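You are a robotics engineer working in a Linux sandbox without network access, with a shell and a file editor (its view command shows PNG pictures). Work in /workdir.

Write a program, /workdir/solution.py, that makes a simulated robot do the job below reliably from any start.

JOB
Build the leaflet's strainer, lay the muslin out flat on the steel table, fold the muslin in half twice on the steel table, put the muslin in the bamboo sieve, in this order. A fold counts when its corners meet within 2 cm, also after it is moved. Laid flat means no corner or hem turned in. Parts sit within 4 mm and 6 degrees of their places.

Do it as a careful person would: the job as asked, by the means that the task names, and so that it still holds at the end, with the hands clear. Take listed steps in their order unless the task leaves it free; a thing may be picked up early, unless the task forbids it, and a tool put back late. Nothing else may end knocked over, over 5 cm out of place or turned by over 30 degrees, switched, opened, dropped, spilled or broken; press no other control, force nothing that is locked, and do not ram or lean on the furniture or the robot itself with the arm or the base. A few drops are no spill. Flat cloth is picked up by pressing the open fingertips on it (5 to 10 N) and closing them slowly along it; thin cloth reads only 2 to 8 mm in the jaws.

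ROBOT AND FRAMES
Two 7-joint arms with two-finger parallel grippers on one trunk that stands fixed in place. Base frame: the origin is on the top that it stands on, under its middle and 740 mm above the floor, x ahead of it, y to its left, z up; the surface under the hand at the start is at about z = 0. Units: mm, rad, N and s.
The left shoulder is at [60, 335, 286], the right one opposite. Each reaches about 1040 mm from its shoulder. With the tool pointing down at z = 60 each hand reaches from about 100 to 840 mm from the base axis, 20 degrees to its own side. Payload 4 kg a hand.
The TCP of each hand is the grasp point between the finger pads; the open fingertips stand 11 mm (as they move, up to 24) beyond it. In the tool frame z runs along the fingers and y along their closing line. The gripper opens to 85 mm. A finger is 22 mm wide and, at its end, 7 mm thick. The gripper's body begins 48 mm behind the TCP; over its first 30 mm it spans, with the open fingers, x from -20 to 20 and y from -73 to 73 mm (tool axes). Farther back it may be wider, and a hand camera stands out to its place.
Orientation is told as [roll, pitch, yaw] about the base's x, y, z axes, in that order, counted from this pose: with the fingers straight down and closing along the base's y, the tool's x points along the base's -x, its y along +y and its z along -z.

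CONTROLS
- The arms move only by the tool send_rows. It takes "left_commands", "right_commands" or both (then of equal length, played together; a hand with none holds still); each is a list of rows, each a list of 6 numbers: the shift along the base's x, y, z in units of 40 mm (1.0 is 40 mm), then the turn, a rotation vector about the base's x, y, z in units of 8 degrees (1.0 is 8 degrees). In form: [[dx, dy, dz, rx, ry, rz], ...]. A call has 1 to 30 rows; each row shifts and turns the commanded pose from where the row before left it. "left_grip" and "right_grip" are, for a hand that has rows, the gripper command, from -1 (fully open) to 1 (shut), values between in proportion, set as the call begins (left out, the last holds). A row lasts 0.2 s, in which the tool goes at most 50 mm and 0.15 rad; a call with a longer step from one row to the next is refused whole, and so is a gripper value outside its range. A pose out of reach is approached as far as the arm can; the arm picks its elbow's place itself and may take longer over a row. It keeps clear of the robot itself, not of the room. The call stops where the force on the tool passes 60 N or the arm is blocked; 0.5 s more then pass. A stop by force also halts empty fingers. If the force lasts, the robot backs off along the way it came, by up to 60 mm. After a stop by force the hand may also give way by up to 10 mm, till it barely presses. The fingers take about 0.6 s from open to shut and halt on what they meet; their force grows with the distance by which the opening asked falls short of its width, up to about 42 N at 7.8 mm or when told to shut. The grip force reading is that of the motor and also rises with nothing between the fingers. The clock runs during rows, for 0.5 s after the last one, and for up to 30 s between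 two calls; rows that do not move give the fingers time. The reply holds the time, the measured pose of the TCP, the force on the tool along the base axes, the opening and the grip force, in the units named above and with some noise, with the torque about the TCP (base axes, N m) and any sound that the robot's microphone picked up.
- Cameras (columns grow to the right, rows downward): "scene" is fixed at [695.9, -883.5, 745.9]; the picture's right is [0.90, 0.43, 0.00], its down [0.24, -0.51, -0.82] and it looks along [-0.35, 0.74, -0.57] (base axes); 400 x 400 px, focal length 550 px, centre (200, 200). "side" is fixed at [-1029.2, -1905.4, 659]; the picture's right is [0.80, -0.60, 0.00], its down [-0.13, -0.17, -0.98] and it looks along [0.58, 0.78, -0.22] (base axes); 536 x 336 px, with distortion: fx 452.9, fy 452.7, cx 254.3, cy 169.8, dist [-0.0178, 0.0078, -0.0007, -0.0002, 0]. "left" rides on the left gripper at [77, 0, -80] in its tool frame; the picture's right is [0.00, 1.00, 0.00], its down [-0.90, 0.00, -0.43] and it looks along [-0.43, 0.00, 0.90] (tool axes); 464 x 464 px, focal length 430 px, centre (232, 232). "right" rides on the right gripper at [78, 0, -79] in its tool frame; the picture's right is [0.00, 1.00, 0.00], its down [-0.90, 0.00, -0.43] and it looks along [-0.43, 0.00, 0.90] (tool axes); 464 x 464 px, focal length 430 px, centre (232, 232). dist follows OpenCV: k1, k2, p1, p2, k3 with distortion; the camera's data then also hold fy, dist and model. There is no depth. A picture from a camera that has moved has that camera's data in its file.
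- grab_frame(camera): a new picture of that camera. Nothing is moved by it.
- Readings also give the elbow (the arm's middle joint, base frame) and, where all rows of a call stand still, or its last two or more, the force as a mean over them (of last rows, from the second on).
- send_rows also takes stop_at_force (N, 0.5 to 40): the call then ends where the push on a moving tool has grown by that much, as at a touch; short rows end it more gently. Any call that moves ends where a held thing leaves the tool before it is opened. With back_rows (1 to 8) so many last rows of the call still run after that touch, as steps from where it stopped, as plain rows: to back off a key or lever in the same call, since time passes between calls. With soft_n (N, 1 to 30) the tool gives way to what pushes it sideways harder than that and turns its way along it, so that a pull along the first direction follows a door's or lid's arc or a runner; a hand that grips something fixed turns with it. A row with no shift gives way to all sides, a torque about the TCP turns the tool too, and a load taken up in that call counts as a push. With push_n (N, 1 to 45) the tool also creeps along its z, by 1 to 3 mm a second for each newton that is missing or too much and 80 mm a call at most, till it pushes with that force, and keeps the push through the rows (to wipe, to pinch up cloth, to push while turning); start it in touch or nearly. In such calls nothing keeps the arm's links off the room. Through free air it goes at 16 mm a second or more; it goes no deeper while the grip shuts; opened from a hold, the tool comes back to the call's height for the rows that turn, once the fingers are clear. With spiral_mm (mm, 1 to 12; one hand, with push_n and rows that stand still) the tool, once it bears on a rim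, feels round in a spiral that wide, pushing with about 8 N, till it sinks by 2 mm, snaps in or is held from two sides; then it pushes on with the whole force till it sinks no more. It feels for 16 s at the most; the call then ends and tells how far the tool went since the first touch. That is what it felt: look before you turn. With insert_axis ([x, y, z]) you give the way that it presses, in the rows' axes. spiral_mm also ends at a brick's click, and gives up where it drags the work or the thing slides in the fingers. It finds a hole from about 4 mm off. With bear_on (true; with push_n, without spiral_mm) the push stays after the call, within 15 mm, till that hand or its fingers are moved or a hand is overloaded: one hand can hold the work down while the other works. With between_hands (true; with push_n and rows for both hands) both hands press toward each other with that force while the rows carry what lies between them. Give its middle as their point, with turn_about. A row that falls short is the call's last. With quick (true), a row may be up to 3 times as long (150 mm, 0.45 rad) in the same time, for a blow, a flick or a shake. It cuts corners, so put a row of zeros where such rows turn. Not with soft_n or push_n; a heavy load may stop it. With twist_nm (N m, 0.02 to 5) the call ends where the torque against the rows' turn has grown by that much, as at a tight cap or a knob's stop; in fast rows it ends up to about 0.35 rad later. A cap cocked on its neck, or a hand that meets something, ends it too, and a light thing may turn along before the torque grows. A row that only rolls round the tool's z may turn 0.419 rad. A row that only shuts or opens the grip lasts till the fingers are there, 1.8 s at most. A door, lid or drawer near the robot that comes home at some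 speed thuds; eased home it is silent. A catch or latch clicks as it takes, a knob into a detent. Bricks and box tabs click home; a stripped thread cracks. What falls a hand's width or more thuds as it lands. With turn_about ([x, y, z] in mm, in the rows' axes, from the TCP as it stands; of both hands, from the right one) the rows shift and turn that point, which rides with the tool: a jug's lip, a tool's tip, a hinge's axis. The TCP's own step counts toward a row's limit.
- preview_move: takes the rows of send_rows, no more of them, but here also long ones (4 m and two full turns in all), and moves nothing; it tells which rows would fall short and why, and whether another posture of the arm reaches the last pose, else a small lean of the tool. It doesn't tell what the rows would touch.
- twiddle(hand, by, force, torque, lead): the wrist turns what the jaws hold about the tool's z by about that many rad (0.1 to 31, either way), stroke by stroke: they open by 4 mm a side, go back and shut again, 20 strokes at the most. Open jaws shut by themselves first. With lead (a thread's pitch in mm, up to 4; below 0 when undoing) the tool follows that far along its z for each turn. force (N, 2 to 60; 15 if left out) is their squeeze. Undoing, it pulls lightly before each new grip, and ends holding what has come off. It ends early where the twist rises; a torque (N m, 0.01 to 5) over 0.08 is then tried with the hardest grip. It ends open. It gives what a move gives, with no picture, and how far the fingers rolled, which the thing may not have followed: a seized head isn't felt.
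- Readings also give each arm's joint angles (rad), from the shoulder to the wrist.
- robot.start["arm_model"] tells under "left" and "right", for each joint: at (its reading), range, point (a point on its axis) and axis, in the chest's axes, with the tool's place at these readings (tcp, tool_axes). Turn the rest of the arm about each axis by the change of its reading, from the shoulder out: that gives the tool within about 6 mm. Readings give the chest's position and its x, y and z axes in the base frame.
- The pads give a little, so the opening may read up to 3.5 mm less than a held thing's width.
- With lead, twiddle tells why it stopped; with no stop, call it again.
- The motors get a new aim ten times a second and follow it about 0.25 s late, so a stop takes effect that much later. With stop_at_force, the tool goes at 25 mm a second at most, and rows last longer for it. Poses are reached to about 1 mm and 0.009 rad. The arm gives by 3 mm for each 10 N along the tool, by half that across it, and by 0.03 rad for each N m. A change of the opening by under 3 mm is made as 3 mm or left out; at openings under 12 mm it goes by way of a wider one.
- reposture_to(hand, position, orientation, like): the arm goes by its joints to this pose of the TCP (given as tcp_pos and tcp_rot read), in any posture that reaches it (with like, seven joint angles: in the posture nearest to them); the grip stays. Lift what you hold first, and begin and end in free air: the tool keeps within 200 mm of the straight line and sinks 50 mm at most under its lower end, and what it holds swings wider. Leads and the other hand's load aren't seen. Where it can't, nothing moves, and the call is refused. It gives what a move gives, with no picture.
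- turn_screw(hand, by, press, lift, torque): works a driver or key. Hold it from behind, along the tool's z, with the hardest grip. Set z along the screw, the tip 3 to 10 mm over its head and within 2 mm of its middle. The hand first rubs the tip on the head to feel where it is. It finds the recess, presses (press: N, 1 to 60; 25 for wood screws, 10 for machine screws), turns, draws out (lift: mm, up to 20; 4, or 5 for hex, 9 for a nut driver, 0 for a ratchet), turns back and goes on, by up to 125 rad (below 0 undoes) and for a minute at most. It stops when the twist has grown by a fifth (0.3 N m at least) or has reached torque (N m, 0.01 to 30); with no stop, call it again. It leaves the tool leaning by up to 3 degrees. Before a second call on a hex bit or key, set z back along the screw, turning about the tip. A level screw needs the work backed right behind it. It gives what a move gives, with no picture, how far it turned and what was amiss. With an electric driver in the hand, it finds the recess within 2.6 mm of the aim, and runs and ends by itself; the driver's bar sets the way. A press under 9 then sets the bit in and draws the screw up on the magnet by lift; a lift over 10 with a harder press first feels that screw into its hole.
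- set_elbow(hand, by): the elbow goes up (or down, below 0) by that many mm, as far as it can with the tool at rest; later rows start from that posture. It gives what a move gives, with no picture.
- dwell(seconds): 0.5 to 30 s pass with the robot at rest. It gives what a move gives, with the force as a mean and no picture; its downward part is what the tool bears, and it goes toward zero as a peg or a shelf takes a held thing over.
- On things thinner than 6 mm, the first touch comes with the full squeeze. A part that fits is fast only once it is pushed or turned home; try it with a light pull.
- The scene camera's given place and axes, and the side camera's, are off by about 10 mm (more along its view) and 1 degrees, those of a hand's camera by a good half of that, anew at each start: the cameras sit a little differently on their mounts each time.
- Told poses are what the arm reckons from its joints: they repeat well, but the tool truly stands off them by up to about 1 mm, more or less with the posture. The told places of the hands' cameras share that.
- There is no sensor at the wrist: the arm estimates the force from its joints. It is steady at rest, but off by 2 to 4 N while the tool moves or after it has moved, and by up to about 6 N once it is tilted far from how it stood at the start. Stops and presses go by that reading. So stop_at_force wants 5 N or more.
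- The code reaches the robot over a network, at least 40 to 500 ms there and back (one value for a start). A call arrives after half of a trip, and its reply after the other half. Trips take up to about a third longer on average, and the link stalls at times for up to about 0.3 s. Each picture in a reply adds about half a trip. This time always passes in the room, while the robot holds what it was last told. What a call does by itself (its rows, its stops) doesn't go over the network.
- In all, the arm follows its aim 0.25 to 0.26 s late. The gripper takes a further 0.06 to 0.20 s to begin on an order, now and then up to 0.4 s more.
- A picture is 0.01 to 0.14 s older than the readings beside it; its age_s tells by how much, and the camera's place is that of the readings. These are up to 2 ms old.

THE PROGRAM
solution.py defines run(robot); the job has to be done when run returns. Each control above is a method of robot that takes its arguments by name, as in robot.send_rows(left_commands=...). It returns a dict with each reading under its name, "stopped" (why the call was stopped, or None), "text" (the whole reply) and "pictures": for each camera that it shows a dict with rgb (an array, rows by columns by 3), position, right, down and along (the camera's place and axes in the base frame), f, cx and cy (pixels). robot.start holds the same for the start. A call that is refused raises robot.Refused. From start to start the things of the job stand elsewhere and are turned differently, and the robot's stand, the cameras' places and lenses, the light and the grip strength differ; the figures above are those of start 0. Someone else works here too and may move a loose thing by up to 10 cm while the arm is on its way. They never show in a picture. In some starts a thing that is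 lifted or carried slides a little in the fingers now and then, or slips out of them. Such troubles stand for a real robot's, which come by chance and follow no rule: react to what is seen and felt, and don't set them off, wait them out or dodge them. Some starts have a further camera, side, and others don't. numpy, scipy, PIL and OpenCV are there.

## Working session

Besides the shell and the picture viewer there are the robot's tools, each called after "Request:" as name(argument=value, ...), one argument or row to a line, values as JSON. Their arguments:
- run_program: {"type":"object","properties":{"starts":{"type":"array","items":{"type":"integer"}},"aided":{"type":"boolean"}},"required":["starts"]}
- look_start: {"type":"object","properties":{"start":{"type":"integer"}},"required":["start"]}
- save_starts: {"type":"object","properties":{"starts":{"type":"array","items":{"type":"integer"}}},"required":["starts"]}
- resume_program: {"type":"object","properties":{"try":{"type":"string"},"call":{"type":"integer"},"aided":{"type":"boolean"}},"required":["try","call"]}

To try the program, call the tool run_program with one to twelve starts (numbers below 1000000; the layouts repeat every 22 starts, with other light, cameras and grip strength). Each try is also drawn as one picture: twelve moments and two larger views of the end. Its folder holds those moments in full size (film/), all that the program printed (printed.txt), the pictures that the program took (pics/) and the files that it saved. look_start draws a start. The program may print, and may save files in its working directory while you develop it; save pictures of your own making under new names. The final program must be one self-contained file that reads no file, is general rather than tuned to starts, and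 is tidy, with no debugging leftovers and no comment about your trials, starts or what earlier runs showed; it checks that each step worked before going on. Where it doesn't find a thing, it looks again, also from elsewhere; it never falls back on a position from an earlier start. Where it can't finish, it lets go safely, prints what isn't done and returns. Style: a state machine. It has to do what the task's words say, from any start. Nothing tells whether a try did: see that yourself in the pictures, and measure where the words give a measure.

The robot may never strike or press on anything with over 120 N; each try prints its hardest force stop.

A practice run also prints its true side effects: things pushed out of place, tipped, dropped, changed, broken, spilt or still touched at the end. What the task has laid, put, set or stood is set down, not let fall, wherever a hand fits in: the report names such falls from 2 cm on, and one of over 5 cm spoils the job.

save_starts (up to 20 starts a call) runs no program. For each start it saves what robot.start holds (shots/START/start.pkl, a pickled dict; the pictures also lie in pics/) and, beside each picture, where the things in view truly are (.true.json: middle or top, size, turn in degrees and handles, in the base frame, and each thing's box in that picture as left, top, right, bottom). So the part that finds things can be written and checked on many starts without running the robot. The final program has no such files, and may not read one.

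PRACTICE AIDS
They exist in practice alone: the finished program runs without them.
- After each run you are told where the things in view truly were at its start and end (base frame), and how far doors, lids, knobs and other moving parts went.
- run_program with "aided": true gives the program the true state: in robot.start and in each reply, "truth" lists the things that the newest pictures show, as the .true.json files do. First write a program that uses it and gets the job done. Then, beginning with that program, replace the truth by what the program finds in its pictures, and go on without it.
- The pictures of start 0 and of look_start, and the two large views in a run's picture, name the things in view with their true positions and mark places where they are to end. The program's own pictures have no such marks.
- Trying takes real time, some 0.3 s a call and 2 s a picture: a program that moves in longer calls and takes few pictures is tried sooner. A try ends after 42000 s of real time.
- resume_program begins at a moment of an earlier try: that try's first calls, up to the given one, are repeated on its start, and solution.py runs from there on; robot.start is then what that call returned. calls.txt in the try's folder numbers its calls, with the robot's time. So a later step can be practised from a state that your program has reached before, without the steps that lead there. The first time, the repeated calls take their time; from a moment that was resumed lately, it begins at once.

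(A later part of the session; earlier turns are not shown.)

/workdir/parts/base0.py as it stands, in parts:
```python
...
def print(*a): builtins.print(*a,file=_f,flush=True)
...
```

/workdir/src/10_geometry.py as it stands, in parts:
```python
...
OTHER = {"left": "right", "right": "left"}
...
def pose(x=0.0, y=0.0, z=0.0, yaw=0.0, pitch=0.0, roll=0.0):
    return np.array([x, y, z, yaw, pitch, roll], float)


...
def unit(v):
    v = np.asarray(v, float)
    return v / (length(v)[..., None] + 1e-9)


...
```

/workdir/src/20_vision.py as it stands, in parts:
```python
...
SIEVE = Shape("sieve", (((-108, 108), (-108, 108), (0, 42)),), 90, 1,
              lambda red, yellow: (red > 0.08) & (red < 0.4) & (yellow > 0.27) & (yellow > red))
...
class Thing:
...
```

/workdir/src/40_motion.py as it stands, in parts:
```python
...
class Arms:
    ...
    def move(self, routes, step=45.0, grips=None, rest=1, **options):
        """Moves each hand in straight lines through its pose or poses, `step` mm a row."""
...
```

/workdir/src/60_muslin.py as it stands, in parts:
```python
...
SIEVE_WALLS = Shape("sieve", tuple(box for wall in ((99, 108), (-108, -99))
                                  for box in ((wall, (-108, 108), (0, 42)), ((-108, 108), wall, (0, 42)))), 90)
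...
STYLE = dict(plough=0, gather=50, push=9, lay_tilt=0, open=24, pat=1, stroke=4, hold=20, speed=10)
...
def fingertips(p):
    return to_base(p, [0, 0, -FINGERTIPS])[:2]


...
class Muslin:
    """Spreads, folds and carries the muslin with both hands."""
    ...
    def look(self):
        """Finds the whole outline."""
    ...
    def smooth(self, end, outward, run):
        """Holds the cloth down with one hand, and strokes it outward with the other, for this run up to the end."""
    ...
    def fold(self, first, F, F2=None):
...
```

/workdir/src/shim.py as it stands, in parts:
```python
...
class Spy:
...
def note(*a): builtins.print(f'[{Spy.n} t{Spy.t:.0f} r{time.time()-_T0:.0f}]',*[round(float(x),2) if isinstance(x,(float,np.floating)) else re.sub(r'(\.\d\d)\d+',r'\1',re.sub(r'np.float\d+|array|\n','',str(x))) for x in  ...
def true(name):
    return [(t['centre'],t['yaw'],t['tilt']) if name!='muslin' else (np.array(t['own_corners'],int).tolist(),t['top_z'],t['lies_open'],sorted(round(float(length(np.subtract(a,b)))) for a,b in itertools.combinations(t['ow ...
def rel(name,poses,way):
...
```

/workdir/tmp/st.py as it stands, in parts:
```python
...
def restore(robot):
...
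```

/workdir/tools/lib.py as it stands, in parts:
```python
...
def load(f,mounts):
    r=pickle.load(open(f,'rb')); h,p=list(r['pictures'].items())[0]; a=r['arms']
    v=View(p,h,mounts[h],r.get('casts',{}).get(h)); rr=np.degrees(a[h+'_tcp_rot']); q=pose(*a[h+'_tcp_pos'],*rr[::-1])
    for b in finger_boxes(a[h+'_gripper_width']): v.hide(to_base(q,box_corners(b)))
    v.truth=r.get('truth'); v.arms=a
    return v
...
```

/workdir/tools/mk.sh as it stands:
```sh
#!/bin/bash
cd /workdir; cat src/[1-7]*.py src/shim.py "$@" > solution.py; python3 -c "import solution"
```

```bash
cd /workdir; cat src/60_muslin.py
```

```text
# ---------------------------------------------------------------- the muslin

SIEVE_WALLS = Shape("sieve", tuple(box for wall in ((99, 108), (-108, -99))
                                  for box in ((wall, (-108, 108), (0, 42)), ((-108, 108), wall, (0, 42)))), 90)
HEM = 315            # the muslin's side
FINGERTIPS = 24      # how far the shut fingertips stand beyond the grasp point
LAYING_DRAG = 60
STYLE = dict(plough=0, gather=50, push=9, lay_tilt=0, open=24, pat=1, stroke=4, hold=20, speed=10)


def holding(tip):
    """The hand's pose in which its fingertips have this pose, with their lowest edge at its height."""
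    edge = np.abs(axes_of(tip)[2, :2]) @ [11, 8]
    return pose(*to_base(tip, [0, 0, FINGERTIPS]) + [0, 0, edge], *tip[3:])


def fingertips(p):
    return to_base(p, [0, 0, -FINGERTIPS])[:2]


def widened(poses, span):
    """The two hands' poses, with their fingertips so far apart."""
    way = fingertips(poses["left"]) - fingertips(poses["right"])
    return {hand: p + pose(*SIDE[hand] * unit(way) * (span - length(way)) / 2) for hand, p in poses.items()}


def plan_course(room, stations, limit=np.inf, give=(45, 45, 35), free=(YAW, PITCH, ROLL)):
    """Leans the hands to suit, at each of these poses of their fingertips. Gives the cost and the hands' poses.

    `give` is the yaw, pitch and roll that cost as much as a pose at the limit. At the first pose, only
    the `free` angles change.
    """
    hands = list(stations[0])
    leans, worst, course = np.zeros((len(hands), 6)), 0.0, []
    for station in stations:
        def poses(leans):
            return {hand: holding(station[hand] + lean) for hand, lean in zip(hands, leans)}

        def cost(leans, before=leans):
            return awkwardness(room, poses(leans)) + ((np.vstack([leans, leans - before])[:, 3:] / give) ** 2).sum() / 3

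        changes = [way * change.reshape(-1, 6) for j, change in enumerate(np.eye(leans.size)) for way in (6, -6)
                   if j % 6 in ((YAW, PITCH, ROLL) if course else free)]
        least, improving = cost(leans), True
        while improving and least > 0.02:
            improving = False
            for change in changes:
                while (value := cost(leans + change)) < least - 0.003:
                    least, leans, improving = value, leans + change, True
        course.append(poses(leans))
        on_the_way = zip(*(between(course[-2:][0][hand], course[-1][hand], 4) for hand in hands))
        worst = max(worst, least, *(awkwardness(room, dict(zip(hands, pair))) for pair in on_the_way))
        if worst > limit:
            return np.inf, None
    return worst, course


# Which hand takes the left end of a line of cloth, and how each is turned to it.
TWO_HANDED = list(itertools.product((HANDS, HANDS[::-1]), itertools.product((90, 270), repeat=2)))


def line(middle, span, splay=0.0):
    """The poses of the left and the right end of a line that lies across this pose, each so far turned outward."""
    return [placed(middle, pose(0, side * span / 2, 0, side * splay)) for side in (1, -1)]


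def plan_line(room, lines, limit=3.0, holds=TWO_HANDED, **options):
    """The easiest way to hold a line of cloth by its ends and take it through these places: cost, hold and course.

    Each place is given as the poses of the line's left and right end.
    """
    best = np.inf, None, None
    for hold in holds:
        stations = [{} for _ in lines]
        for ends, hand, yaw in zip(zip(*lines), *hold):
            tips = [placed(end, pose(yaw=yaw)) for end in ends]
            for station, tip in zip(stations, tips):
                station[hand] = tip + unwound(hand, tips[0]) - tips[0]
        cost, course = plan_course(room, stations, min(limit, best[0]), **options)
        if course:
            best = cost, hold, course
    return best


def edge_pose(left, right):
    """The pose midway between two points that has them to its left and its right."""
    return pose(*(left + right)[:2] / 2, 0, heading(left - right) - 90)


def folding(corners, F):
    """The way of the first two corners over to the other two."""
    a, b, c, d = corners
    start, end = placed(edge_pose(a, b), pose(F['bite'] - F['opening'] / 2)), placed(edge_pose(d, c), pose(-F['short']))
    way = pose(*(end - start)[:3], wrap(end[YAW] - start[YAW]))
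    run, spans = length(way[:2]), np.array([length(a - b), length(d - c)]) - 2 * F['side']
    arc = ((0.04, 0.09 * run, 0), (0.25, 0.29 * run, 0), (0.48, 0.37 * run, 0.2), (0.7, 0.3 * run, 0.6),
           (1 - 30 / run, 38 + F['z'], 1), (1, F['z'], 1))
    return [line(start - pose(pitch=F['roll']), spans[0])] + [
        line(start + share * way + pose(z=z, pitch=F['tilt'] * tilt), min(spans[0] - F['slack'], spans[1])) for share, z, tilt in arc]


def halved(corners):
    """The corners once the first two lie on the other two, beginning with the crease's ends."""
    a, b, c, d = corners
    return np.array([(a + d) / 2, (b + c) / 2, c, d])


def stowing(corners, sieve, turn, F):
    """The way of the folded muslin's first two corners up and into the sieve, where they trail the rest behind them."""
    a, b, c, d = corners
    side, depth = edge_pose(a, b), length(a + b - c - d) / 2
    floor = pose(*sieve[:2], sieve[2] + 4, side[3] + wrap(sieve[3] + turn - side[3]))
    end = F['inset'] - depth / 2 + 15
    lift = [placed(side, pose(F['inset'] + ahead, 0, z, 0, -F['roll'] * (z == 0))) for ahead, z in ((0, 0), (4, 45), (50, 130), (90, 190))]
    lay = [placed(floor, pose(end + behind, 0, z, 0, -tilt)) for behind, z, tilt in
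           ((158 - F['inset'], 225, 0), (158 - F['inset'], 160 - F['inset'], 0), (70, 95, 0), (20, 42, F['tilt'] / 2), (0, F['z'], F['tilt']))]
    carry = between(lift[-1], lay[0], 4)[:-1]
    carry[:, 2] = lay[0][2]
    return [line(p, length(a - b) - 2 * F['side'] - F['slack'] * (p[2] > 0)) for p in lift + list(carry) + lay]


def trailing(start, end, drop, tilt=0):
    """The way of a line of cloth up till the rest hangs free, and its way down so that the rest trails behind it."""
    end = pose(*end[:3], start[3] + wrap(end[3] - start[3]))
    down = [placed(end, pose(-behind, 0, z, 0, lean * tilt)) for behind, z, lean in
            ((drop + LAYING_DRAG, drop + 30, 0), (0.5 * drop + 45, 0.5 * drop, 0), (40, 28, 1), (0, 6, 1))]
    up = [start + pose(z=z) for z in (0, 60, down[0][2])]
    return up + list(between(up[-1], down[0], 1 + int(abs(end[3] - start[3]) / 35))), down


def lanes_in(room):
    """For each direction of laying, the cost and the best place for the open muslin's middle."""
    middles = Grid((220, -60), (460, 300), 10).points.reshape(-1, 2)
    rim = np.array([p for p in itertools.product(np.linspace(-HEM / 2, HEM / 2, 9), repeat=2) if HEM / 2 in np.abs(p)])
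    corners = box_corners([(-HEM / 2, HEM / 2)] * 2)
    lanes = []
    for angle in range(0, 360, 15):
        def laid(points):
            return middles[:, None] + points @ axes_of(pose(yaw=angle))[:2, :2].T

        def free(points, z):
            return room.distances(at_height(laid(points), z).reshape(-1, 3)).reshape(len(middles), -1)

        needs = ((free(rim, 10), 55, 45), (free(corners, 10), 70, 45), (free(rim, 160), 110, 55),
                 (free(rim - [LAYING_DRAG + 30, 0], 10), 25, 65), (room.left_edge - laid(corners)[..., 1], 40, 30),
                 (length(laid(corners) - SHOULDER["left"][:2]), 230, 90))
        costs = sum((np.maximum(margin - distances.min(axis=1), 0) / scale) ** 2 for distances, margin, scale in needs)
        lanes.append((costs.min(), angle, middles[costs.argmin()]))
    return lanes


def strokes_for(outline):
    """Strokes (end, direction, length) along the hems, out to each corner that is turned in or too near its neighbour."""
    corners = outline.corners
    for k, turn in itertools.product(range(4), (1, -1)):
        hem, dent = corners[k] - corners[(k + turn) % 4], outline.dents[k]
        missing = max(0.0, HEM - length(hem))
        if dent > 12 or missing > 16:
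            end = corners[k] + max(14, dent) * unit(corners[(k - turn) % 4] - corners[k]) + (15 + missing) * unit(hem)
            yield end, unit(hem), min(2 * (dent + missing) + 55, 150)


def hem_cost(outline, a, b):
    """Low where the outline between two tips looks like a whole hem between two corners."""
    span = length(b.place - a.place)
    bulge = (outline.stretch(a, b) - a.place) @ -across(unit(b.place - a.place))
    return (max(HEM - 10 - span, 4 * (span - HEM - 5), 0) / 100 + bulge.max() / 30 - bulge.min() / 100
            + sum(max(tip.angle - 92, (tip.angle - 92) / 6) for tip in (a, b)) / 40)


class Muslin:
    """Spreads, folds and carries the muslin with both hands."""

    def __init__(self, arms, room):
        self.arms, self.room = arms, room
        self.lanes = lanes_in(room)
        self.place = min(self.lanes)[2]
        self.outline, self.let_go_at, self.doubt, self.misses = None, [], 0.0, 0

    def glance(self, place, turn=35):
        """A view from each hand, looking back towards the robot, where the steel mirrors least."""
        return self.arms.look_from({
            hand: self.arms.viewpoint(hand, at_height(place + [-15, 50 * SIDE[hand]], 0), 560,
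                                      [180 + turn * SIDE[hand]], (20, 28)) for hand in HANDS})

    def look(self):
        """Finds the whole outline."""
        views, place = [], self.place
        for elsewhere in ((330, -60), (330, 260), (200, 60)):
            views += self.glance(np.clip(place, (230, -90), (420, 170)))
            self.outline = find_cloth(views, self.room)
            if self.outline is not None and len(self.outline.hidden) < 12:
                break
            place = elsewhere if self.outline is None else self.outline.hidden.mean(axis=0)
        if self.outline is None:
            raise Setback("the muslin is not in view on the table")
        self.place = self.outline.middle
        note('LOOK', len(views), round(self.outline.area / HEM ** 2, 2), self.outline.sides, self.outline.dents, self.place, true('muslin'))
        return self.outline

    def follow(self, course, step=30, **options):
        self.arms.move({hand: [poses[hand] for poses in course] for hand in course[0]}, step=step, despite_slips=True, **options)

    def hover(self, poses, opening):
        self.arms.travel({hand: p + pose(z=85) for hand, p in poses.items()}, opening)

    def pinch(self, poses, gathered=None):
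        """Presses the open fingertips on the cloth and closes them along it."""
        arms, hands = self.arms, list(poses)
        arms.move({hand: p + pose(z=6) for hand, p in poses.items()}, step=20, rest=2)
        arms.shift(hands, (0, 0, 0), rest=7, push_n=STYLE['push'])
        if gathered and length(gathered['left'] - poses['left']) > 3:
            arms.move({hand: arms.pose(hand) + gathered[hand] - poses[hand] for hand in hands}, step=8, push_n=STYLE['push'])
        arms.grip(hands, 0, push_n=STYLE['push'])
        note('pinched', [arms.opening(h) for h in hands])

    def hems(self, poses, outward, expected, reach):
        """How far beyond each hand's fingertips, if they had these poses, its camera sees the cloth end."""
        found = {}
        for hand, p in poses.items():
            view, inward = self.arms.look(hand), unit(fingertips(poses[OTHER[hand]]) - fingertips(p))
            beyond = (hem_beyond(view, fingertips(p) + expected * outward + aside * inward, outward, reach) for aside in (0, 15, 30, 45))
            found[hand] = next((distance for distance in beyond if distance is not None), None)
        return found

    def holds(self):
        return min(map(self.arms.opening, HANDS)) > 0.4

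    def let_go(self, hands):
        self.arms.grip(hands, PINCH_OPENING)
        self.arms.shift(hands, (0, 0, 70), step=20, rest=0)

    def plan_laying(self, a, b, flipped):
        """The easiest way to lift the muslin by two tips and lay it out behind them."""
        inset = 16 + 5 * (self.misses % 3)
        tips = [pose(*tip.place - inset * tip.outward, 0, heading(tip.outward)) for tip in (b, a)[::1 - 2 * flipped]]
        way = (tips[0] - tips[1])[:2]
        start, splay = pose(*(tips[0] + tips[1])[:3] / 2, heading(way) - 90), 135 if flipped else 45
        for tip, side in zip(tips, (1, -1)):
            tip[3] = start[3] + side * splay + wrap(tip[3] - start[3] - side * splay)
        span = min(length(way), HEM - STYLE['gather'])
        gathered = [tip - pose(*side * unit(way) * (length(way) - span) / 2) for tip, side in zip(tips, (1, -1))]
        raised = [tip + pose(z=60) for tip in gathered]
        span = min(span, HEM - 50)
        holds = [hold for hold in TWO_HANDED if plan_line(self.room, [tips], 1.5, [hold], free=(YAW, PITCH))[2]]
        best, plan = min(self.lanes)[0] + 2, None
        for extra, angle, middle in sorted((cost + abs(wrap(angle - start[3])) / 300, angle, middle)
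                                           for cost, angle, middle in self.lanes):
            if extra + 0.25 > best:
                break
            up, down = trailing(start, placed(pose(*middle, 0, angle), pose(HEM / 2 - 15)), HEM - 15, STYLE['lay_tilt'] * flipped)
            lines = [tips, gathered, raised] + [line(p, span, splay) for p in up[2:] + down]
            cost, hold, course = plan_line(self.room, lines + [line(down[-1], HEM - 30, splay)], min(1.5, best - extra), holds, free=(YAW, PITCH))
            if course:
                best, plan = cost + extra, (course[:len(up) + 1], course[len(up) + 1:-1], middle)
        return best, plan

    def stretch(self):
        """Draws the hands apart till the cloth between them is taut. Gives how far apart they are then."""
        arms = self.arms
        stopped = arms.move(widened({hand: arms.pose(hand) for hand in HANDS}, HEM - 28), step=3, stop_at_force=7)
        left, right = (fingertips(arms.pose(hand)) for hand in HANDS)
        note('stretch', stopped, length(left - right), [arms.opening(h) for h in HANDS])
        return length(left - right) - 8

    def lift(self, grasp, raised):
        """Raises the pinched cloth a little, and sets it back if a hand has not got it."""
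        self.follow([raised])
        if not self.holds():
            self.follow([{hand: p + pose(z=5) for hand, p in grasp.items()}])
            self.let_go(HANDS)
            self.misses += 1
            raise Setback("the muslin is not between the fingers")
        self.misses = 0

    def spread(self, flipped):
        """Lifts the muslin by the two tips likeliest to be the ends of a hem, stretches it and lays it out."""
        outline = self.outline
        again = {tip.index: self.doubt * any(length(tip.place - place) < 55 for place in self.let_go_at) for tip in outline.tips}
        pairs = [(hem_cost(outline, a, b) + again[a.index] + again[b.index], a, b) for a, b in itertools.permutations(outline.tips, 2)
                 if length(a.place - b.place) > 130]
        for c, a, b in sorted(pairs, key=lambda pair: pair[0]):
            cost, plan = self.plan_laying(a, b, flipped)
            note('PAIR', c, a.place, a.angle, b.place, b.angle, 'flip', flipped, 'cost', cost, plan and plan[1][-1])
            if plan:
                break
        else:
            raise Setback("no two tips of the muslin are within reach")
        course, down, middle = plan
        self.hover(course[0], PINCH_OPENING)
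        self.pinch(course[0], course[1])
        self.lift(course[1], course[2])
        self.follow(course[3:], step=40)
        span = self.stretch()
        course = [widened(poses, span) for poses in down]
        self.follow(course)
        note('laid', [self.arms.opening(h) for h in HANDS])
        self.place, self.let_go_at = middle, [fingertips(p) for p in course[-1].values()]
        self.doubt = 1.5 if span < HEM - 55 else 0.3
        self.let_go(HANDS)

    def plan_stroke(self, end, outward, run):
        best, plan = 2.0, None
        for back, (stroker, holder), flip, yaw in itertools.product((140, 180), (HANDS, HANDS[::-1]), (90, 270, 0, 180), (180, 120, 240)):
            extra = 0.4 * (flip % 180 == 0)
            hold = unwound(holder, pose(*end - min(run + back, HEM) * outward, 0, yaw))
            first = unwound(stroker, placed(pose(*end - run * outward, 0, heading(outward), -STYLE['plough']), pose(yaw=flip)))
            if extra < best:
                cost, course = plan_course(self.room, [{holder: hold, stroker: first + pose(*ahead * outward)} for ahead in (0, run)],
                                           best - extra, give=(45, 25, 35))
                if course:
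                    best, plan = cost + extra - 0.05, (stroker, holder, course)
        return best, plan

    def smooth(self, end, outward, run):
        """Holds the cloth down with one hand, and strokes it outward with the other, for this run up to the end."""
        arms, (best, plan) = self.arms, self.plan_stroke(end, outward, run)
        if plan is None:
            raise Setback("a corner of the muslin is out of reach")
        stroker, holder, (first, last) = plan
        arms.travel({hand: p + pose(z=60) for hand, p in first.items()}, 0)
        arms.move({hand: p + pose(z=3) for hand, p in first.items()}, step=20)
        arms.shift([holder], (0, 0, 0), rest=3, push_n=STYLE['hold'], bear_on=True)
        if STYLE['stroke']:
            arms.move({stroker: last[stroker] + pose(z=3)}, step=STYLE['speed'], push_n=STYLE['stroke'])
        else:
            arms.move({stroker: [first[stroker] + pose(z=1.5), last[stroker] + pose(z=1.5)]}, step=STYLE['speed'])
        note('stroke', best, stroker, first[stroker], arms.pose(stroker) - last[stroker], arms.force(stroker), arms.force(holder))
        arms.shift(HANDS, (0, 0, 60), step=30)

    def snap(self, name):
        if STYLE.get('snap'): [self.arms.look(h) for h in HANDS]; note(name, true('muslin'))

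    def plan_fold(self, corners, F, limit=4.0):
        return plan_line(self.room, folding(corners, F), limit, give=(25, 35, 35), free=(PITCH,))

    def plan_stowing(self, corners, sieve, F):
        best = 4.0, None, None
        for turn in range(0, 360, 90):
            plan = plan_line(self.room, stowing(corners, sieve.pose, turn, F), best[0], give=(25, 35, 35), free=(PITCH,))
            best = plan if plan[2] else best
        return best

    def fold(self, first, F, F2=None):
        corners = self.outline.corners
        options = []
        for k in range(4) if first else (1, 3):
            turned = np.roll(corners, -k, axis=0)
            cost, hold, course = self.plan_fold(turned, F)
            if course:
                after = min(self.plan_fold(np.roll(halved(turned), j, axis=0), F2)[0] for j in (1, 3)) if first else 0
                options.append((cost + min(after, 5), turned, course, cost))
        if not options:
            raise Setback("the muslin's corners are out of reach")
        cost, corners, course, own = min(options, key=lambda option: option[0])
        note('FOLD', own, cost, F, course[-1])
        way = direction(edge_pose(*corners[:2])[YAW])
        self.hover(course[0], F['opening'])
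        hems = self.hems(course[0], -way, F['bite'] - F['opening'] / 2, 20); note('near hems', hems)
        grasp = {hand: p + pose(*-way * (hems[hand] or 0)) for hand, p in course[0].items()}
        rel('b', grasp, way)
        self.pinch(grasp)
        self.lift(grasp, course[1])
        self.follow(course[2:-1], step=18)
        way = direction(edge_pose(*corners[:1:-1])[YAW])
        hems = self.hems(course[-1], way, F['short'] - F['drag'], 22); note('far hems', hems)
        down = {hand: p + pose(*way * ((hems[hand] or hems[OTHER[hand]] or 0) - F['drag'])) for hand, p in course[-1].items()}
        self.follow([down], step=10)
        self.snap('down'); rel('d', down, way)
        self.arms.grip(HANDS, F['open'])
        self.arms.shift(HANDS, (0, 0, 60), step=20)
        self.snap('up'); rel('o', down, way)
        self.way = way

    def stow(self, sieve, F):
        corners = max((np.roll(self.outline.box, k, axis=0) for k in range(4)), key=lambda c: direction(edge_pose(*c[:2])[YAW]) @ self.way)
        cost, hold, course = self.plan_stowing(corners, sieve, F)
        note('STOW', cost, F, hold, course and course[-1])
        if course is None:
            raise Setback("the folded muslin is out of reach")
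        way = direction(edge_pose(*corners[:2])[YAW])
        self.hover(course[0], F['opening'])
        hems = self.hems(course[0], -way, F['inset'], 20); note('near hems', hems)
        self.pinch({hand: p + pose(*-way * (hems[hand] or 0)) for hand, p in course[0].items()})
        self.follow(course[1:-4], step=25)
        self.arms.robot.grab_frame(camera='scene'); note('hanging', true('muslin'))
        self.follow(course[-4:], step=15)
        self.arms.grip(HANDS, F['open'])
        self.arms.shift(HANDS, (0, 0, 90), step=15)
        self.snap('up')
```

```bash
cd /workdir; cat src/shim.py src/x_build.py tmp/r_full.py; cat tmp/st.py | cut -c1-300; cat tools/st.py; cat tmp/r.py; cat tmp/r_fold.py
```

```text
# ---- practice shim
import re, pickle, time, builtins, traceback, sys
np.set_printoptions(precision=1,suppress=True,linewidth=250)
_f=open('log.txt','w'); _T0=time.time()
class Spy:
    n=0; t=0; truth={}
    def __init__(s,r):
        s.r=r; s.Refused=r.Refused; s.start=r.start
        if 'left_tcp_pos' not in s.start: s.start=r.dwell(seconds=0.5)
        s.last=s.start
    def __getattr__(s,name):
        def call(**k):
            r=getattr(s.r,name)(**k); Spy.n+=1
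            if r.get('truth'): Spy.truth=r['truth']
            if name=='grab_frame':
                fr=sys._getframe(1).f_locals.get('self')
                pickle.dump(dict(r,arms={a:b for a,b in s.last.items() if a!='pictures'},mounts=getattr(fr,'mounts',None),casts=getattr(fr,'casts',{})),open(f'p{Spy.n:03d}.pkl','wb'))
            elif 'left_tcp_pos' in r:
                s.last=r; Spy.t=r['t']
                extra=[l for l in r['text'].split('\n') if not l.startswith(('left_','right_','t:','chest','left joints','right joints')) and 'as much as was asked' not in l]
                if extra or name!='send_rows': note('   !',name,str(extra)[:260])
            return r
        return call
def note(*a): builtins.print(f'[{Spy.n} t{Spy.t:.0f} r{time.time()-_T0:.0f}]',*[round(float(x),2) if isinstance(x,(float,np.floating)) else re.sub(r'(\.\d\d)\d+',r'\1',re.sub(r'np.float\d+|array|\n','',str(x))) for x in a],file=_f,flush=True)
def true(name):
    return [(t['centre'],t['yaw'],t['tilt']) if name!='muslin' else (np.array(t['own_corners'],int).tolist(),t['top_z'],t['lies_open'],sorted(round(float(length(np.subtract(a,b)))) for a,b in itertools.combinations(t['own_corners'],2))) for t in Spy.truth if name in t['name'] and 'centre' in t]
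def rel(name,poses,way):
    T=[t['own_corners'] for t in Spy.truth if t['name']=='muslin']
    if not T: return
    C=np.array(T[0]); out=[]
    for h,p in poses.items():
        f=fingertips(p); o=unit(f-fingertips(poses[OTHER[h]]))
        out+=[f"{h[0]}{i}({(q[:2]-f)@way:.0f},{(q[:2]-f)@o:.0f},{q[2]:.0f})" for i,q in enumerate(C) if length(q[:2]-f)<60]
    note('rel',name,*out)
def build(robot):
    room=Room(); arms=Arms(robot,room); S=Strainer(arms,room)
    S.survey(); note('survey',arms.mounts,S.leaflet.pose,room.wall,room.right_edge,room.left_edge)
    for it in range(9):
        try:
            S.inspect_pan(); note('pan',S.pan.pose,S.pan.match,[(p.pose,round(p.match,2)) for k in SEATS for p in S.parts[k]],true('pan'),true('sieve'))
            if not S.free_seats(SIEVE): break
            S.add(BATTEN if S.free_seats(BATTEN) and not S.parts[SIEVE] else SIEVE)
        except Setback as e:
            note('SETBACK',e)
            for h in HANDS:
                if arms.pose(h)[2]<200: S.let_go(h)
    pickle.dump(dict(mounts=arms.mounts,casts=arms.casts,leaflet=S.leaflet.pose,pan=S.pan.pose,sieve=S.parts[SIEVE][0].pose,table=(room.wall,room.right_edge,room.left_edge)),open('state.pk','wb'))
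    arms.park(*HANDS); note('BUILT')
    return room,arms,S
def flaw(o): return np.maximum(o.dents-8,0).sum()+np.maximum(HEM-10-o.sides,0).sum()
def run(robot):
  try:
    rng=np.random.default_rng(int(abs(sum(robot.start['left_tcp_pos']))*10+robot.start['pictures']['left']['rgb'].sum()%1000))
    pick=lambda *a:a[rng.integers(len(a))]
    room,arms,S=build(Spy(robot))
    sieve=S.parts[SIEVE][0]; room.things=[S.leaflet,S.pan,Thing(SIEVE_WALLS,sieve.pose)]
    if sieve.pose[2]<40: return
    M=Muslin(arms,room); flat=turned=False; STYLE['snap']=1; lays=passes=stale=0; before=None; best=0
    STYLE.update(first=pick(0,0,1,9),lay_tilt=pick(0,20)); note('STYLE',STYLE)
    for it in range(16):
        try:
            o=M.look(); share=o.area/HEM**2
            if share>0.92 and not list(strokes_for(o)): flat=True; break
            if it==15: break
            if not passes and lays:
                stale=0 if share>best+0.03 else stale+1; best=share
                if stale: M.doubt=1.5
            square=share>(0.74 if turned and lays>1 else 0.86)
            if square and passes<4 and (passes<2 or flaw(o)<before-6):
                before=flaw(o); passes+=1; STYLE.update(plough=pick(0,18),stroke=pick(4,0)); note('PASS',STYLE['plough'],STYLE['stroke'])
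                for end,u,run_ in strokes_for(o):
                    try: M.smooth(end,u,run_)
                    except Setback as e: note('SETBACK',e)
            else:
                flip=bool(lays==STYLE['first'] or passes and share>0.86 or stale>2)
                M.spread(flip); turned=flip; passes=0; lays+=1
                if flip: stale=0; best=0
        except Setback as e:
            note('SETBACK',e)
            if min(arms.pose(h)[2] for h in HANDS)<70: M.let_go(HANDS)
    note('FLAT',flat,it); print('FLAT',flat,it)
    if not flat: return
    F1=dict(side=pick(15,24),bite=26,opening=34,roll=2,short=15,z=6,tilt=pick(25,10),slack=1,drag=8,open=48)
    F2=dict(side=pick(18,24),bite=29,opening=36,roll=3,short=15,z=9,tilt=pick(25,10),slack=1,drag=12,open=48)
    M.fold(True,F1,F2); M.look(); M.fold(False,F2); M.look()
    M.stow(sieve,dict(side=20,inset=10,opening=40,roll=4,z=8,tilt=0,slack=3,open=26))
    arms.park('left'); arms.look_at('right',at_height(sieve.pose,90),370,[270],[0]); note('END',true('muslin')); arms.park(*HANDS)
  except Exception as e: note(traceback.format_exc()); print('EXC',e)
STATES={541.9: {'mounts': {'left': [-0.3781218524073295, 5.767645036765382, 9.148019001799716, 0.02532774242905769, 0.8709273077624149, 0.1789209099846169], 'right': [5.469526761559083, 6.699272535335386, -11.671998883314483, 0.38297206604597134, 0.45365927088492813, 0.26952441410018796]}, 'casts': 

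def restore(robot):
    st=STATES[min(STATES,key=lambda t:abs(t-robot.r.start.get('t',robot.start['t']-1)))]
    pickle.dump(st,open('state.pk','wb'))
    room=Room(); room.wall,room.right_edge,room.left_edge=st['table']
    room.things=[Thing(s,np.array(st[s.name])) for s in (LEAFLET,PAN,SIEVE)]
    arms=Arms(robot,room); arms.mounts={h:np.array(m) for h,m in st['mounts'].items()}; arms.casts={h:np.array(m) for h,m in st.get('casts',{}).items()}
    arms.last_yaw={h:unwound(h,arms.pose(h))[3] for h in HANDS}
    S=Strainer(arms,room); S.leaflet,S.pan=room.things[:2]; S.parts[SIEVE]=room.things[2:]
    return room,arms,S
# writes tmp/st.py: restore(robot) for the given run dirs (picked by the true leaflet + mounts are per start, so key on joint/time)
import sys,pickle,numpy as np,re
out={}
for d in sys.argv[1:]:
    d,call=d.split(':')
    st=pickle.load(open(f'runs/{d}/state.pk','rb'))
    t=float([l for l in open(f'runs/{d}/calls.txt') if l.startswith(call+' ')][0].split()[1])
    cv=lambda v:{k:cv(x) for k,x in v.items()} if isinstance(v,dict) else np.array(v).tolist()
    out[t]=cv(st)
open('tmp/st.py','w').write(f'STATES={out!r}\n'+'''
def restore(robot):
    st=STATES[min(STATES,key=lambda t:abs(t-robot.r.start.get('t',robot.start['t']-1)))]
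    pickle.dump(st,open('state.pk','wb'))
    room=Room(); room.wall,room.right_edge,room.left_edge=st['table']
    room.things=[Thing(s,np.array(st[s.name])) for s in (LEAFLET,PAN,SIEVE)]
    arms=Arms(robot,room); arms.mounts={h:np.array(m) for h,m in st['mounts'].items()}; arms.casts={h:np.array(m) for h,m in st.get('casts',{}).items()}
    arms.last_yaw={h:unwound(h,arms.pose(h))[3] for h in HANDS}
    S=Strainer(arms,room); S.leaflet,S.pan=room.things[:2]; S.parts[SIEVE]=room.things[2:]
    return room,arms,S
''')
def run(robot):
  try:
    room,arms,S=restore(Spy(robot))
    sieve=S.parts[SIEVE][0]; room.things=[S.leaflet,S.pan,Thing(SIEVE_WALLS,sieve.pose)]
    M=Muslin(arms,room); STYLE['snap']=1; STYLE['pat']=0; STYLE['open']=30
    M.look(); note('FLAT')
    M.halve(range(4),dict(side=14,opening=36,tilt=0,sweep=0,rise=0,slack=3,z=2)); M.look()
    M.halve((1,3),dict(side=12,opening=44,tilt=0,sweep=0,rise=0,slack=1,z=4)); M.look()
    M.stow(sieve,dict(by='crease',side=20,inset=10,opening=40,roll=4,z=8,tilt=0,slack=3,open=26,limit=4))
    arms.park('left'); arms.look_at('right',at_height(sieve.pose,90),370,[270],[0]); note('END',true('muslin'))
  except Exception as e: note(traceback.format_exc()); print('EXC',e)
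def run(robot):
  try:
    room,arms,S=restore(Spy(robot)); STYLE['snap']=1
    sieve=room.things[2]; room.things[2]=Thing(SIEVE_WALLS,sieve.pose)
    M=Muslin(arms,room); M.place=np.array([356,46.])
    M.look()
    M.halve((1,3),dict(side=16,opening=50,open=36,slack=2,to=(330,60),yaw=0)); M.look()
    M.stow(sieve,dict(by=180,side=20,inset=10,opening=40,roll=4,z=8,tilt=0,slack=3,open=26,limit=7))
    arms.park('left'); arms.look_at('right',at_height(sieve.pose,90),370,[270],[0]); note(true('muslin')); arms.park(*HANDS)
  except Exception as e: note(traceback.format_exc()); print('EXC',e)
```

```bash
cd /workdir; ls runs | tail -30; ls runs/038_start36 | head -20; grep -v '   !' runs/038_start36/log.txt | sed -n '/FLAT/,$p' | cut -c1-420
```

```text
033_start24
033_start27
033_start29
034_start22
034_start24
034_start25
034_start26
034_start27
034_start28
034_start29
034_start30
034_start31
034_start32
034_start33
034_start34
035_start14
036_start34
037_start34
038_start35
038_start36
038_start37
038_start38
038_start39
038_start40
038_start41
038_start42
038_start43
038_start44
038_start45
038_start47
calls.txt
film
film.png
log.txt
p004.pkl
p005.pkl
p007.pkl
p008.pkl
p010.pkl
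p011.pkl
p013.pkl
p014.pkl
p017.pkl
p018.pkl
p024.pkl
p026.pkl
p028.pkl
p029.pkl
p031.pkl
p032.pkl
[274 t726 r1866] FLAT True 7
[274 t726 r1874] FOLD 0.3 1.28 {'side': 24, 'bite': 26, 'opening': 34, 'roll': 2, 'short': 15, 'z': 6, 'tilt': 25, 'slack': 1, 'drag': 8, 'open': 48} {'left': ([348.5, 276.1,  32.1, 131. ,  -6. ,  25. ]), 'right': ([509.1,  83.7,  32.2, 317. ,  -6. , -13. ])}
[277 t741 r1884] near hems {'left': (3.10), 'right': (2.20)}
[277 t741 r1884] rel b l0(-9,20,1) r1(-7,14,16)
[280 t748 r1910] pinched [1.9, 1.9]
[284 t754 r1958] far hems {'left': (-4.29), 'right': (-0.39)}
[287 t758 r1983] down [([[315, 270, 5], [506, 74, 30], [533, 65, 1], [319, 293, 1]], 30.0, 0.49, [24, 41, 275, 289, 299, 313])]
[287 t758 r1983] rel d l0(-7,15,5) l3(11,30,1) r1(5,2,30) r2(19,27,1)
[291 t762 r1996] up [([[313, 276, 17], [526, 76, 1], [533, 65, 1], [319, 293, 1]], 17.0, 0.49, [13, 24, 293, 300, 305, 313])]
[291 t762 r1996] rel o l0(-4,21,17) l3(11,30,1) r1(21,14,1) r2(19,27,1)
[301 t779 r2011] LOOK 6 0.48 [306.7 155.8 317.3 154.2] [1.6 6.9 6.2 4. ] [371.2 130.5] [([[313, 276, 17], [526, 76, 1], [533, 65, 1], [319, 293, 1]], 17.0, 0.49, [13, 24, 293, 300, 305, 313])]
[301 t779 r2011] FOLD 0.94 0.94 {'side': 24, 'bite': 29, 'opening': 36, 'roll': 3, 'short': 15, 'z': 9, 'tilt': 10, 'slack': 1, 'drag': 12, 'open': 48} {'left': ([509.1,  71.5,  35.9, 247.5, -24. ,  -4. ]), 'right': ([423.1,  -8.1,  34.9, 385.5,  -6. ,  -8. ])}
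[305 t790 r2019] near hems {'left': (-0.79), 'right': (-1.69)}
[305 t790 r2019] rel b l0(-4,1,17) l3(-14,16,1)
[308 t797 r2046] pinched [2.9, 2.4]
[312 t803 r2093] far hems {'left': (6.50), 'right': (11.30)}
[315 t806 r2124] down [([[504, 73, 31], [522, 80, 2], [527, 72, 1], [504, 78, 11]], 32.0, 0.23, [9, 20, 21, 26, 35, 38])]
[315 t806 r2124] rel d l0(-2,7,31) l1(6,25,2) l2(15,22,1) l3(-5,11,11)
[319 t811 r2153] up [([[531, 52, 11], [521, 84, 1], [527, 76, 1], [509, 80, 19]], 31.0, 0.25, [10, 22, 26, 26, 35, 36])]
[319 t811 r2153] rel o l0(32,11,11) l1(2,27,1) l2(12,25,1) l3(-3,16,19)
[329 t827 r2168] LOOK 6 0.23 [152.7 152.1 150.1 157.7] [ 2.2 10.6  7.6  5.6] [424.   61.6] [([[531, 52, 11], [521, 84, 1], [527, 76, 1], [509, 80, 19]], 31.0, 0.25, [10, 22, 26, 26, 35, 36])]
[329 t827 r2172] STOW 1.79 {'side': 20, 'inset': 10, 'opening': 40, 'roll': 4, 'z': 8, 'tilt': 0, 'slack': 3, 'open': 26} (('left', 'right'), (90, 270)) {'left': ([ 287.3, -249.9,  122.2,   84.2,   30. ,    6. ]), 'right': ([ 286.1, -381.3,  121. ,  294.2,   12. ,    0. ])}
[332 t838 r2181] near hems {'left': (-0.19), 'right': (-2.29)}
[335 t846 r2225] pinched [3.5, 4.0]
[337 t852 r2307] hanging [([[421, -253, 166], [410, -241, 192], [401, -252, 176], [476, -247, 218]], 332.0, 0.06, [21, 22, 31, 71, 76, 86])]
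[342 t863 r2403] up [([[421, -264, 88], [401, -245, 89], [389, -248, 88], [400, -240, 100]], 107.0, 0.25, [12, 12, 18, 28, 34, 36])]
[345 t871 r2407] END [([[421, -264, 88], [401, -245, 89], [389, -248, 88], [400, -240, 100]], 107.0, 0.25, [12, 12, 18, 28, 34, 36])]
```

```bash
cd /workdir; cat tools/near.py tools/corners.py tools/looks.py tools/fo.sh tools/pk.py tools/lib.py; python3 -c "
import pickle
d=pickle.load(open(sorted(__import__('glob').glob('runs/038_start36/p*.pkl'))[-1],'rb'))
for t in d['truth']: print(t)
"
```

```text
# crops round the true corner nearest the fingertips: near.py COLS dir n n n ...
exec(open('/workdir/tools/lib.py').read())
cols=int(sys.argv[1]); ims=[]; names=[]
for a in sys.argv[2:]:
    if not a.isdigit(): d=glob.glob(f'/workdir/runs/{a}*')[0]; continue
    v=loadp(f'{d}/p{int(a):03d}.pkl'); C=np.array(tr(v,'muslin')[0]['own_corners']); c=C[length(C-v.arms[v.hand+'_tcp_pos']).argmin()]
    p=v.project(c); sc=length(c-v.told_place)/v.focal*3.3; S=300
    A=np.array([[-sc,0,S/2+sc*p[0]],[0,-sc,S/2+sc*p[1]]])
    im=np.clip(cv2.warpAffine(v.balanced,A,(S,S),flags=cv2.INTER_CUBIC),0,255).astype(np.uint8)
    for i,q in enumerate(v.project(C)): cv2.circle(im,tuple(np.clip(A@[*q,1],-1e4,1e4).astype(int).tolist()),4,[(255,0,0),(0,200,0),(0,0,255),(255,0,255)][i],1)
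    ims.append(im); names.append(d.split('/')[-1][:3]+':'+a)
mont(ims,cols,'/workdir/tmp/v.png',names)
# per LOOK: crops of the four true corners. corners.py COLS dir:a:b ...
exec(open('/workdir/tools/lib.py').read())
cols=int(sys.argv[1]); ims=[]
for d in sys.argv[2:]:
    d,a,b=d.split(':'); sel=slice(int(a) if a else None,int(b) if b else None)
    room=room_of(d); L=open(d+'/log.txt').read().split('\n'); files=sorted(glob.glob(d+'/p*.pkl'))
    for l in [l for l in L if ' LOOK ' in l][sel]:
        n=int(l[1:].split()[0]); k=int(l.split('LOOK ')[1].split()[0])
        V=[loadc(f,room) for f in [f for f in files if int(f.split('/p')[-1][:-4])<=n][-k:]]
        o=find_cloth(V,room); C=np.array(tr(V[0],'muslin')[0]['own_corners']); t=[]
        for c in C:
            j=length(o.corners-c[:2]).argmin(); im=ortho(V,o,c=o.corners[j]+15*unit(o.middle-o.corners[j]),half=42,cell=0.66)
            cv2.putText(im,f'd{o.dents[j]:.0f} z{c[2]:.0f} e{length(o.corners[j]-c[:2]):.0f}',(2,122),0,0.42,(0,0,0),1); t.append(im)
        im=np.vstack([np.hstack(t[:2]),np.hstack(t[2:])]); cv2.putText(im,f"{d.split('start')[1]}:{n} v{k} {o.area/992:.0f}% {o.sides.min():.0f}",(2,12),0,0.45,(255,0,0),1)
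        ims.append(np.pad(im,((0,5),(0,5),(0,0))))
mont(ims,cols,'tmp/v.png')
# montage of all LOOKs of the runs: one row per run
exec(open('/workdir/tools/lib.py').read())
import re
cols=int(sys.argv[1]); cell=float(sys.argv[2]); ims=[]
for d in sys.argv[3:]:
    sel=slice(None)
    if ':' in d: d,a,b=d.split(':'); sel=slice(int(a) if a else None,int(b) if b else None)
    room=room_of(d); L=open(d+'/log.txt').read().split('\n'); files=sorted(glob.glob(d+'/p*.pkl')); row=[]
    for i,l in [(i,l) for i,l in enumerate(L) if ' LOOK ' in l][sel]:
        n=int(l[1:].split()[0]); k=int(l.split('LOOK ')[1].split()[0])
        V=[loadc(f,room) for f in [f for f in files if int(f.split('/p')[-1][:-4])<=n][-k:]]
        for v in V:
            for t in room.things: v.hide(t.solids(4)[0])
        o=find_cloth(V,room)
        if o is None: continue
        half=230; im=ortho(V,o,half=half,cell=cell); txt=''
        for m in L[i+1:]:
            if ' LOOK ' in m: break
            if ' PAIR ' in m and not m.endswith('None'):
                for x,y in re.findall(r' \[ *(-?[\d.]+) +(-?[\d.]+) *\]',m)[:2]:
                    p=(half-(np.array([float(x),float(y)])-o.middle))/cell; cv2.drawMarker(im,(int(p[1]),int(p[0])),(0,0,0),cv2.MARKER_TILTED_CROSS,9,2)
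            if ' pinched ' in m: txt+=m.split('pinched ')[1].replace(' ','')
            if ' stretch ' in m: txt+=' %d'%float(m.split('stretch ')[1].split()[1])
            if 'SETBACK' in m: txt+=' !'+m.split('SETBACK')[1][-14:]
        cv2.putText(im,txt,(2,im.shape[0]-4),0,0.4,(255,255,0),1); cv2.putText(im,f"{d.split('start')[1]}:{n} {o.area/992:.0f}%",(2,12),0,0.45,(255,0,0),1)
        row.append(im)
    ims+=row
mont(ims,cols,'tmp/v.png')
#!/bin/bash
for d in "$@"; do grep -q FOLD $d/log.txt || continue; echo $d; tools/lg.sh $d 1200 | sed -n '/FLAT/,$p' | sed -E "s/ t[0-9]+ r[0-9]+\]/]/; s/\{'(right|left)': \(\[.*//; s/\{'side': ([0-9]+).*'tilt': ([0-9]+).*/side \1 tilt \2/; s/^(\[[0-9]+\] LOOK [^(]*)\(.*/\1/; s/'//g; s/\[\(\[\[.*\]\],/ /; s/(left|right): //g; s/Traceback.*\^ //" | grep -v "FLAT\|END\|\] down\|rel d" | cut -c1-200 | sed -E 's/^\[[0-9]+\] ([a-z])/ | \1/' | tr -d '\n' | sed -E 's/(\[[0-9]+\] (FOLD|STOW))/\n\1/g'; echo; done
import sys,pickle,cv2,numpy as np,glob,os
sys.path.insert(0,'tools')
from mont import mont
cols=int(sys.argv[1]); sc=float(sys.argv[2]); names=sys.argv[3:]
ims=[]
for n in names:
    r=pickle.load(open(n,'rb'))
    cam,p=list(r['pictures'].items())[0]
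    im=cv2.resize(p['rgb'],None,fx=sc,fy=sc,interpolation=cv2.INTER_CUBIC if sc>1 else cv2.INTER_AREA)
    for t in r.get('truth') or []:
        for i,c in enumerate(t.get('own_corners',[])):
            d=np.array(c)-p['position']; z=d@p['along']
            if z>0: cv2.circle(im,(int(sc*(p['cx']+p['f']*(d@p['right'])/z)),int(sc*(p['cy']+p['f']*(d@p['down'])/z))),4,[(255,0,0),(0,200,0),(0,0,255),(255,0,255)][i],1)
    if cam in('left','right'): im=im[::-1,::-1]
    ims.append(im)
mont(ims,cols,'tmp/v.png',[n.split('/')[-2][-7:]+' '+os.path.basename(n)[:-4] for n in names])
import glob,pickle,sys,time
sys.path.insert(0,'/workdir/tools')
from mont import mont
for f in sorted(glob.glob('/workdir/src/[1-8]*.py')): exec(compile(open(f).read(),f,'exec'))
np.set_printoptions(precision=1,suppress=True,linewidth=200)
def load(f,mounts):
    r=pickle.load(open(f,'rb')); h,p=list(r['pictures'].items())[0]; a=r['arms']
    v=View(p,h,mounts[h],r.get('casts',{}).get(h)); rr=np.degrees(a[h+'_tcp_rot']); q=pose(*a[h+'_tcp_pos'],*rr[::-1])
    for b in finger_boxes(a[h+'_gripper_width']): v.hide(to_base(q,box_corners(b)))
    v.truth=r.get('truth'); v.arms=a
    return v
def draw(v,things,sc=1):
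    im=cv2.resize(v.rgb.astype(np.uint8),None,fx=sc,fy=sc,interpolation=cv2.INTER_CUBIC)
    m=cv2.resize(v.clear,im.shape[1::-1])==0; im[m]=im[m]//2+np.array([0,60,0],np.uint8)
    for t in things:
        P,_=outline_points(t,v)
        for p in v.project(to_base(t.pose,P)): cv2.circle(im,tuple(int(x) for x in np.clip((p+.5)*sc,-1e4,1e4)),0 if sc<1.5 else 1,(0,255,0),-1)
    return im
def loadp(f):
    r=pickle.load(open(f,'rb')); return load(f,r['mounts'])
def tr(v,name): return [t for t in v.truth if name in t['name'] and 'centre' in t]
def room_of(d):
    st=pickle.load(open(d+'/state.pk','rb')); room=Room(); room.wall,room.right_edge,room.left_edge=st['table']
    room.things=[Thing(s,np.array(st[s.name])) for s in (LEAFLET,PAN,SIEVE)]; return room
def loadc(f,room):
    v=loadp(f); a=v.arms; o=OTHER[v.hand]; q=pose(*a[o+'_tcp_pos'],*np.degrees(a[o+'_tcp_rot'])[::-1])
    for *c,r in hand_balls(q,a[o+'_gripper_width']): v.hide(c+box_corners([(-r,r)]*3)@v.told_axes.T)
    return v
def ortho(views,o,c=None,half=260,cell=1.6):
    c=np.round(o.middle if c is None else c); G=Grid(tuple(c-half),tuple(c+half),cell)
    ms=[(sample(v.balanced,v.project(at_height(G.points,2))),v.from_above(v.warmth,G,2)[1]) for v in views]
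    im=ms[0][0]*0.5
    for a,s in ms[::-1]: im[s]=a[s]
    im=np.clip(im,0,255).astype(np.uint8); P=lambda p:tuple(np.round(G.pixel(p)).astype(int).tolist())
    if o is not None:
        for p in o.points[::2]: cv2.circle(im,P(p),0,(0,255,0),-1)
        for p in o.hidden: cv2.circle(im,P(p),1,(255,128,0),-1)
        for t in o.tips: cv2.line(im,P(t.place),P(t.place+t.outward*(170-t.angle)/3),(255,255,0),1)
    for t in tr(views[0],'muslin') if views[0].truth else []:
        for i,q in enumerate(t.get('own_corners',[])): cv2.circle(im,P(q),4,[(255,0,0),(0,200,0),(0,0,255),(255,0,255)][i],1)
    return im[::-1,::-1].copy()
{'name': 'sieve batten', 'centre': [341.0, -375.0, 79.0], 'size': [267.0, 24.0, 26.0], 'yaw': -180.0, 'tilt': 0, 'foot_top_z': [66.0, 92.0]}
{'name': 'sieve batten', 'centre': [341.0, -265.0, 79.0], 'size': [267.0, 24.0, 26.0], 'yaw': 0.0, 'tilt': 0, 'foot_top_z': [66.0, 92.0]}
{'name': 'bamboo sieve', 'centre': [339.0, -319.0, 104.0], 'size': [216.0, 216.0, 42.0], 'yaw': -90.0, 'tilt': 0, 'foot_top_z': [83.0, 125.0]}
{'name': 'muslin', 'centre': [338.0, -315.0, 92.0], 'corners': [[262.0, -237.0, 98.0], [268.0, -392.0, 103.0], [424.0, -379.0, 98.0], [422.0, -253.0, 89.0]], 'top_z': 107.0, 'own_corners': [[421.0, -264.0, 88.0], [401.0, -245.0, 89.0], [389.0, -248.0, 88.0], [400.0, -240.0, 100.0]], 'lies_open': 0.25}
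{'name': 'bamboo sieve', 'top': [339.0, -319.0, 87.0], 'size': [198.0, 198.0], 'yaw': -180.0}
{'name': 'blue syrup pan', 'centre': [340.0, -320.0, 38.0], 'size': [240.0, 190.0, 75.0], 'yaw': 0.0, 'tilt': 0, 'foot_top_z': [0.0, 75.0]}
{'name': 'strainer leaflet', 'centre': [590.0, -178.0, 133.0], 'size': [420.0, 193.0, 265.0], 'yaw': -91.0, 'tilt': 0, 'foot_top_z': [0.0, 265.0]}
{'name': 'light switch rocker', 'centre': [735.0, 200.0, 453.0], 'handles': [[735.0, 200.0, 433.0]], 'moves': 'turns', 'axis': [0.0, -1.0, 0.0], 'pivot': [736.0, 200.0, 453.0], 'now': 7.0, 'shut_open': [-7.0, 7.0]}
```

```bash
cd /workdir; python3 - <<'E'
import re
s=open('src/60_muslin.py').read()
s=s.replace("def smooth(self, end, outward, run):","def smooth(self, end, outward, run, z=1.5):")
s=s.replace('''        arms.move({hand: p + pose(z=3) for hand, p in first.items()}, step=20)
''','''        arms.move({hand: p + pose(z=z + 1.5) for hand, p in first.items()}, step=20)
''')
s=s.replace('''        if STYLE['stroke']:
            arms.move({stroker: last[stroker] + pose(z=3)}, step=STYLE['speed'], push_n=STYLE['stroke'])
        else:
            arms.move({stroker: [first[stroker] + pose(z=1.5), last[stroker] + pose(z=1.5)]}, step=STYLE['speed'])
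''','''        arms.move({stroker: [first[stroker] + pose(z=z), last[stroker] + pose(z=z)]}, step=STYLE['speed'])
''')
s=s.replace("        self.way = way\n","        self.way, self.down = way, down\n")
open('src/60_muslin.py','w').write(s)
E
cat > tmp/r.py <<'E'
def after(M,F):
    for h,p in M.down.items():
        f=fingertips(p); o=unit(f-fingertips(M.down[OTHER[h]]))
        try: M.smooth(f+(F['short']+15)*M.way+(F['side']-F['line'])*o,M.way,F['short']+50,F['skim'])
        except Setback as e: note('SETBACK',e)
        M.arms.look(h); note('stroked',true('muslin')); rel('s',M.down,M.way)
def run(robot):
  try:
    room,arms,S=restore(Spy(robot))
    sieve=S.parts[SIEVE][0]; room.things=[S.leaflet,S.pan,Thing(SIEVE_WALLS,sieve.pose)]
    M=Muslin(arms,room); STYLE['snap']=1
    M.look(); note('FLAT')
    F1=dict(side=24,bite=26,opening=34,roll=2,short=24,z=6,tilt=25,slack=1,drag=8,open=48,line=14,skim=4)
    F2=dict(side=24,bite=29,opening=36,roll=3,short=25,z=9,tilt=25,slack=1,drag=12,open=48,line=14,skim=8)
    M.fold(True,F1,F2); after(M,F1); M.look(); M.fold(False,F2); after(M,F2); M.look()
  except Exception as e: note(traceback.format_exc()); print('EXC',e)
E
tools/mk.sh tmp/st.py tmp/r.py; cat tools/lg.sh
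```

```text
#!/bin/bash
# compact log
cat "$1/log.txt" | sed -E 's/np\.float64//g; s/array//g; s/\.0([],) ])/\1/g; s/ +/ /g; s/, /,/g; s/\[ /[/g; s/-0\. /0 /g; s/\. / /g' | grep -v "reposture_to \[\]" | cut -c1-${2:-260}
```

Request:
resume_program(
  try="016_start14",
  call=167,
  aided=true,
)

```text
start 14: the program ran to its end; ended at 495 s after 70 calls; force stops 0; side effects: none; picture: runs/039_start14/film.png
truly, at the start (base frame, mm): sieve batten middle [436.0, 286.0, 13.0], turned -112.0 degrees; sieve batten middle [594.0, 298.0, 13.0], turned 58.0 degrees; bamboo sieve middle [229.0, 214.0, 21.0], turned -89.0 degrees; muslin middle [296.0, -33.0, 15.0], its own corners [[411.0, -34.0, 1.0], [353.0, 38.0, 2.0], [229.0, -60.0, 5.0], [232.0, -128.0, 1.0]], 23% lying open; steel table top [320.0, -4.0, 0.0], turned 90.0 degrees; bamboo sieve top [229.0, 214.0, 4.0], turned 91.0 degrees; strainer leaflet middle [590.0, -178.0, 133.0], turned -91.0 degrees; blue syrup pan middle [340.0, -320.0, 38.0], turned 0.0 degrees; light switch rocker middle [735.0, 200.0, 453.0], turned to 7.0 degrees (shut -7.0, open 7.0)
truly, at the end (base frame, mm): sieve batten middle [340.0, -375.0, 79.0], turned -180.0 degrees; sieve batten middle [341.0, -265.0, 79.0], turned 0.0 degrees; bamboo sieve middle [339.0, -319.0, 104.0], turned -90.0 degrees; muslin middle [406.0, 134.0, 4.0], its own corners [[508.0, 108.0, 14.0], [504.0, 109.0, 1.0], [503.0, 99.0, 8.0], [507.0, 113.0, 12.0]], 25% lying open; steel table top [320.0, -4.0, 0.0], turned 90.0 degrees; bamboo sieve top [339.0, -319.0, 87.0], turned -180.0 degrees; light switch rocker middle [735.0, 200.0, 453.0], turned to 7.0 degrees (shut -7.0, open 7.0); strainer leaflet middle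 [590.0, -178.0, 133.0], turned -91.0 degrees
truly, parts that move: light switch rocker turns from -7 (shut) to 7 (open) degrees: 7 at the start, 7 to 7 on the way, 7 at the end
```

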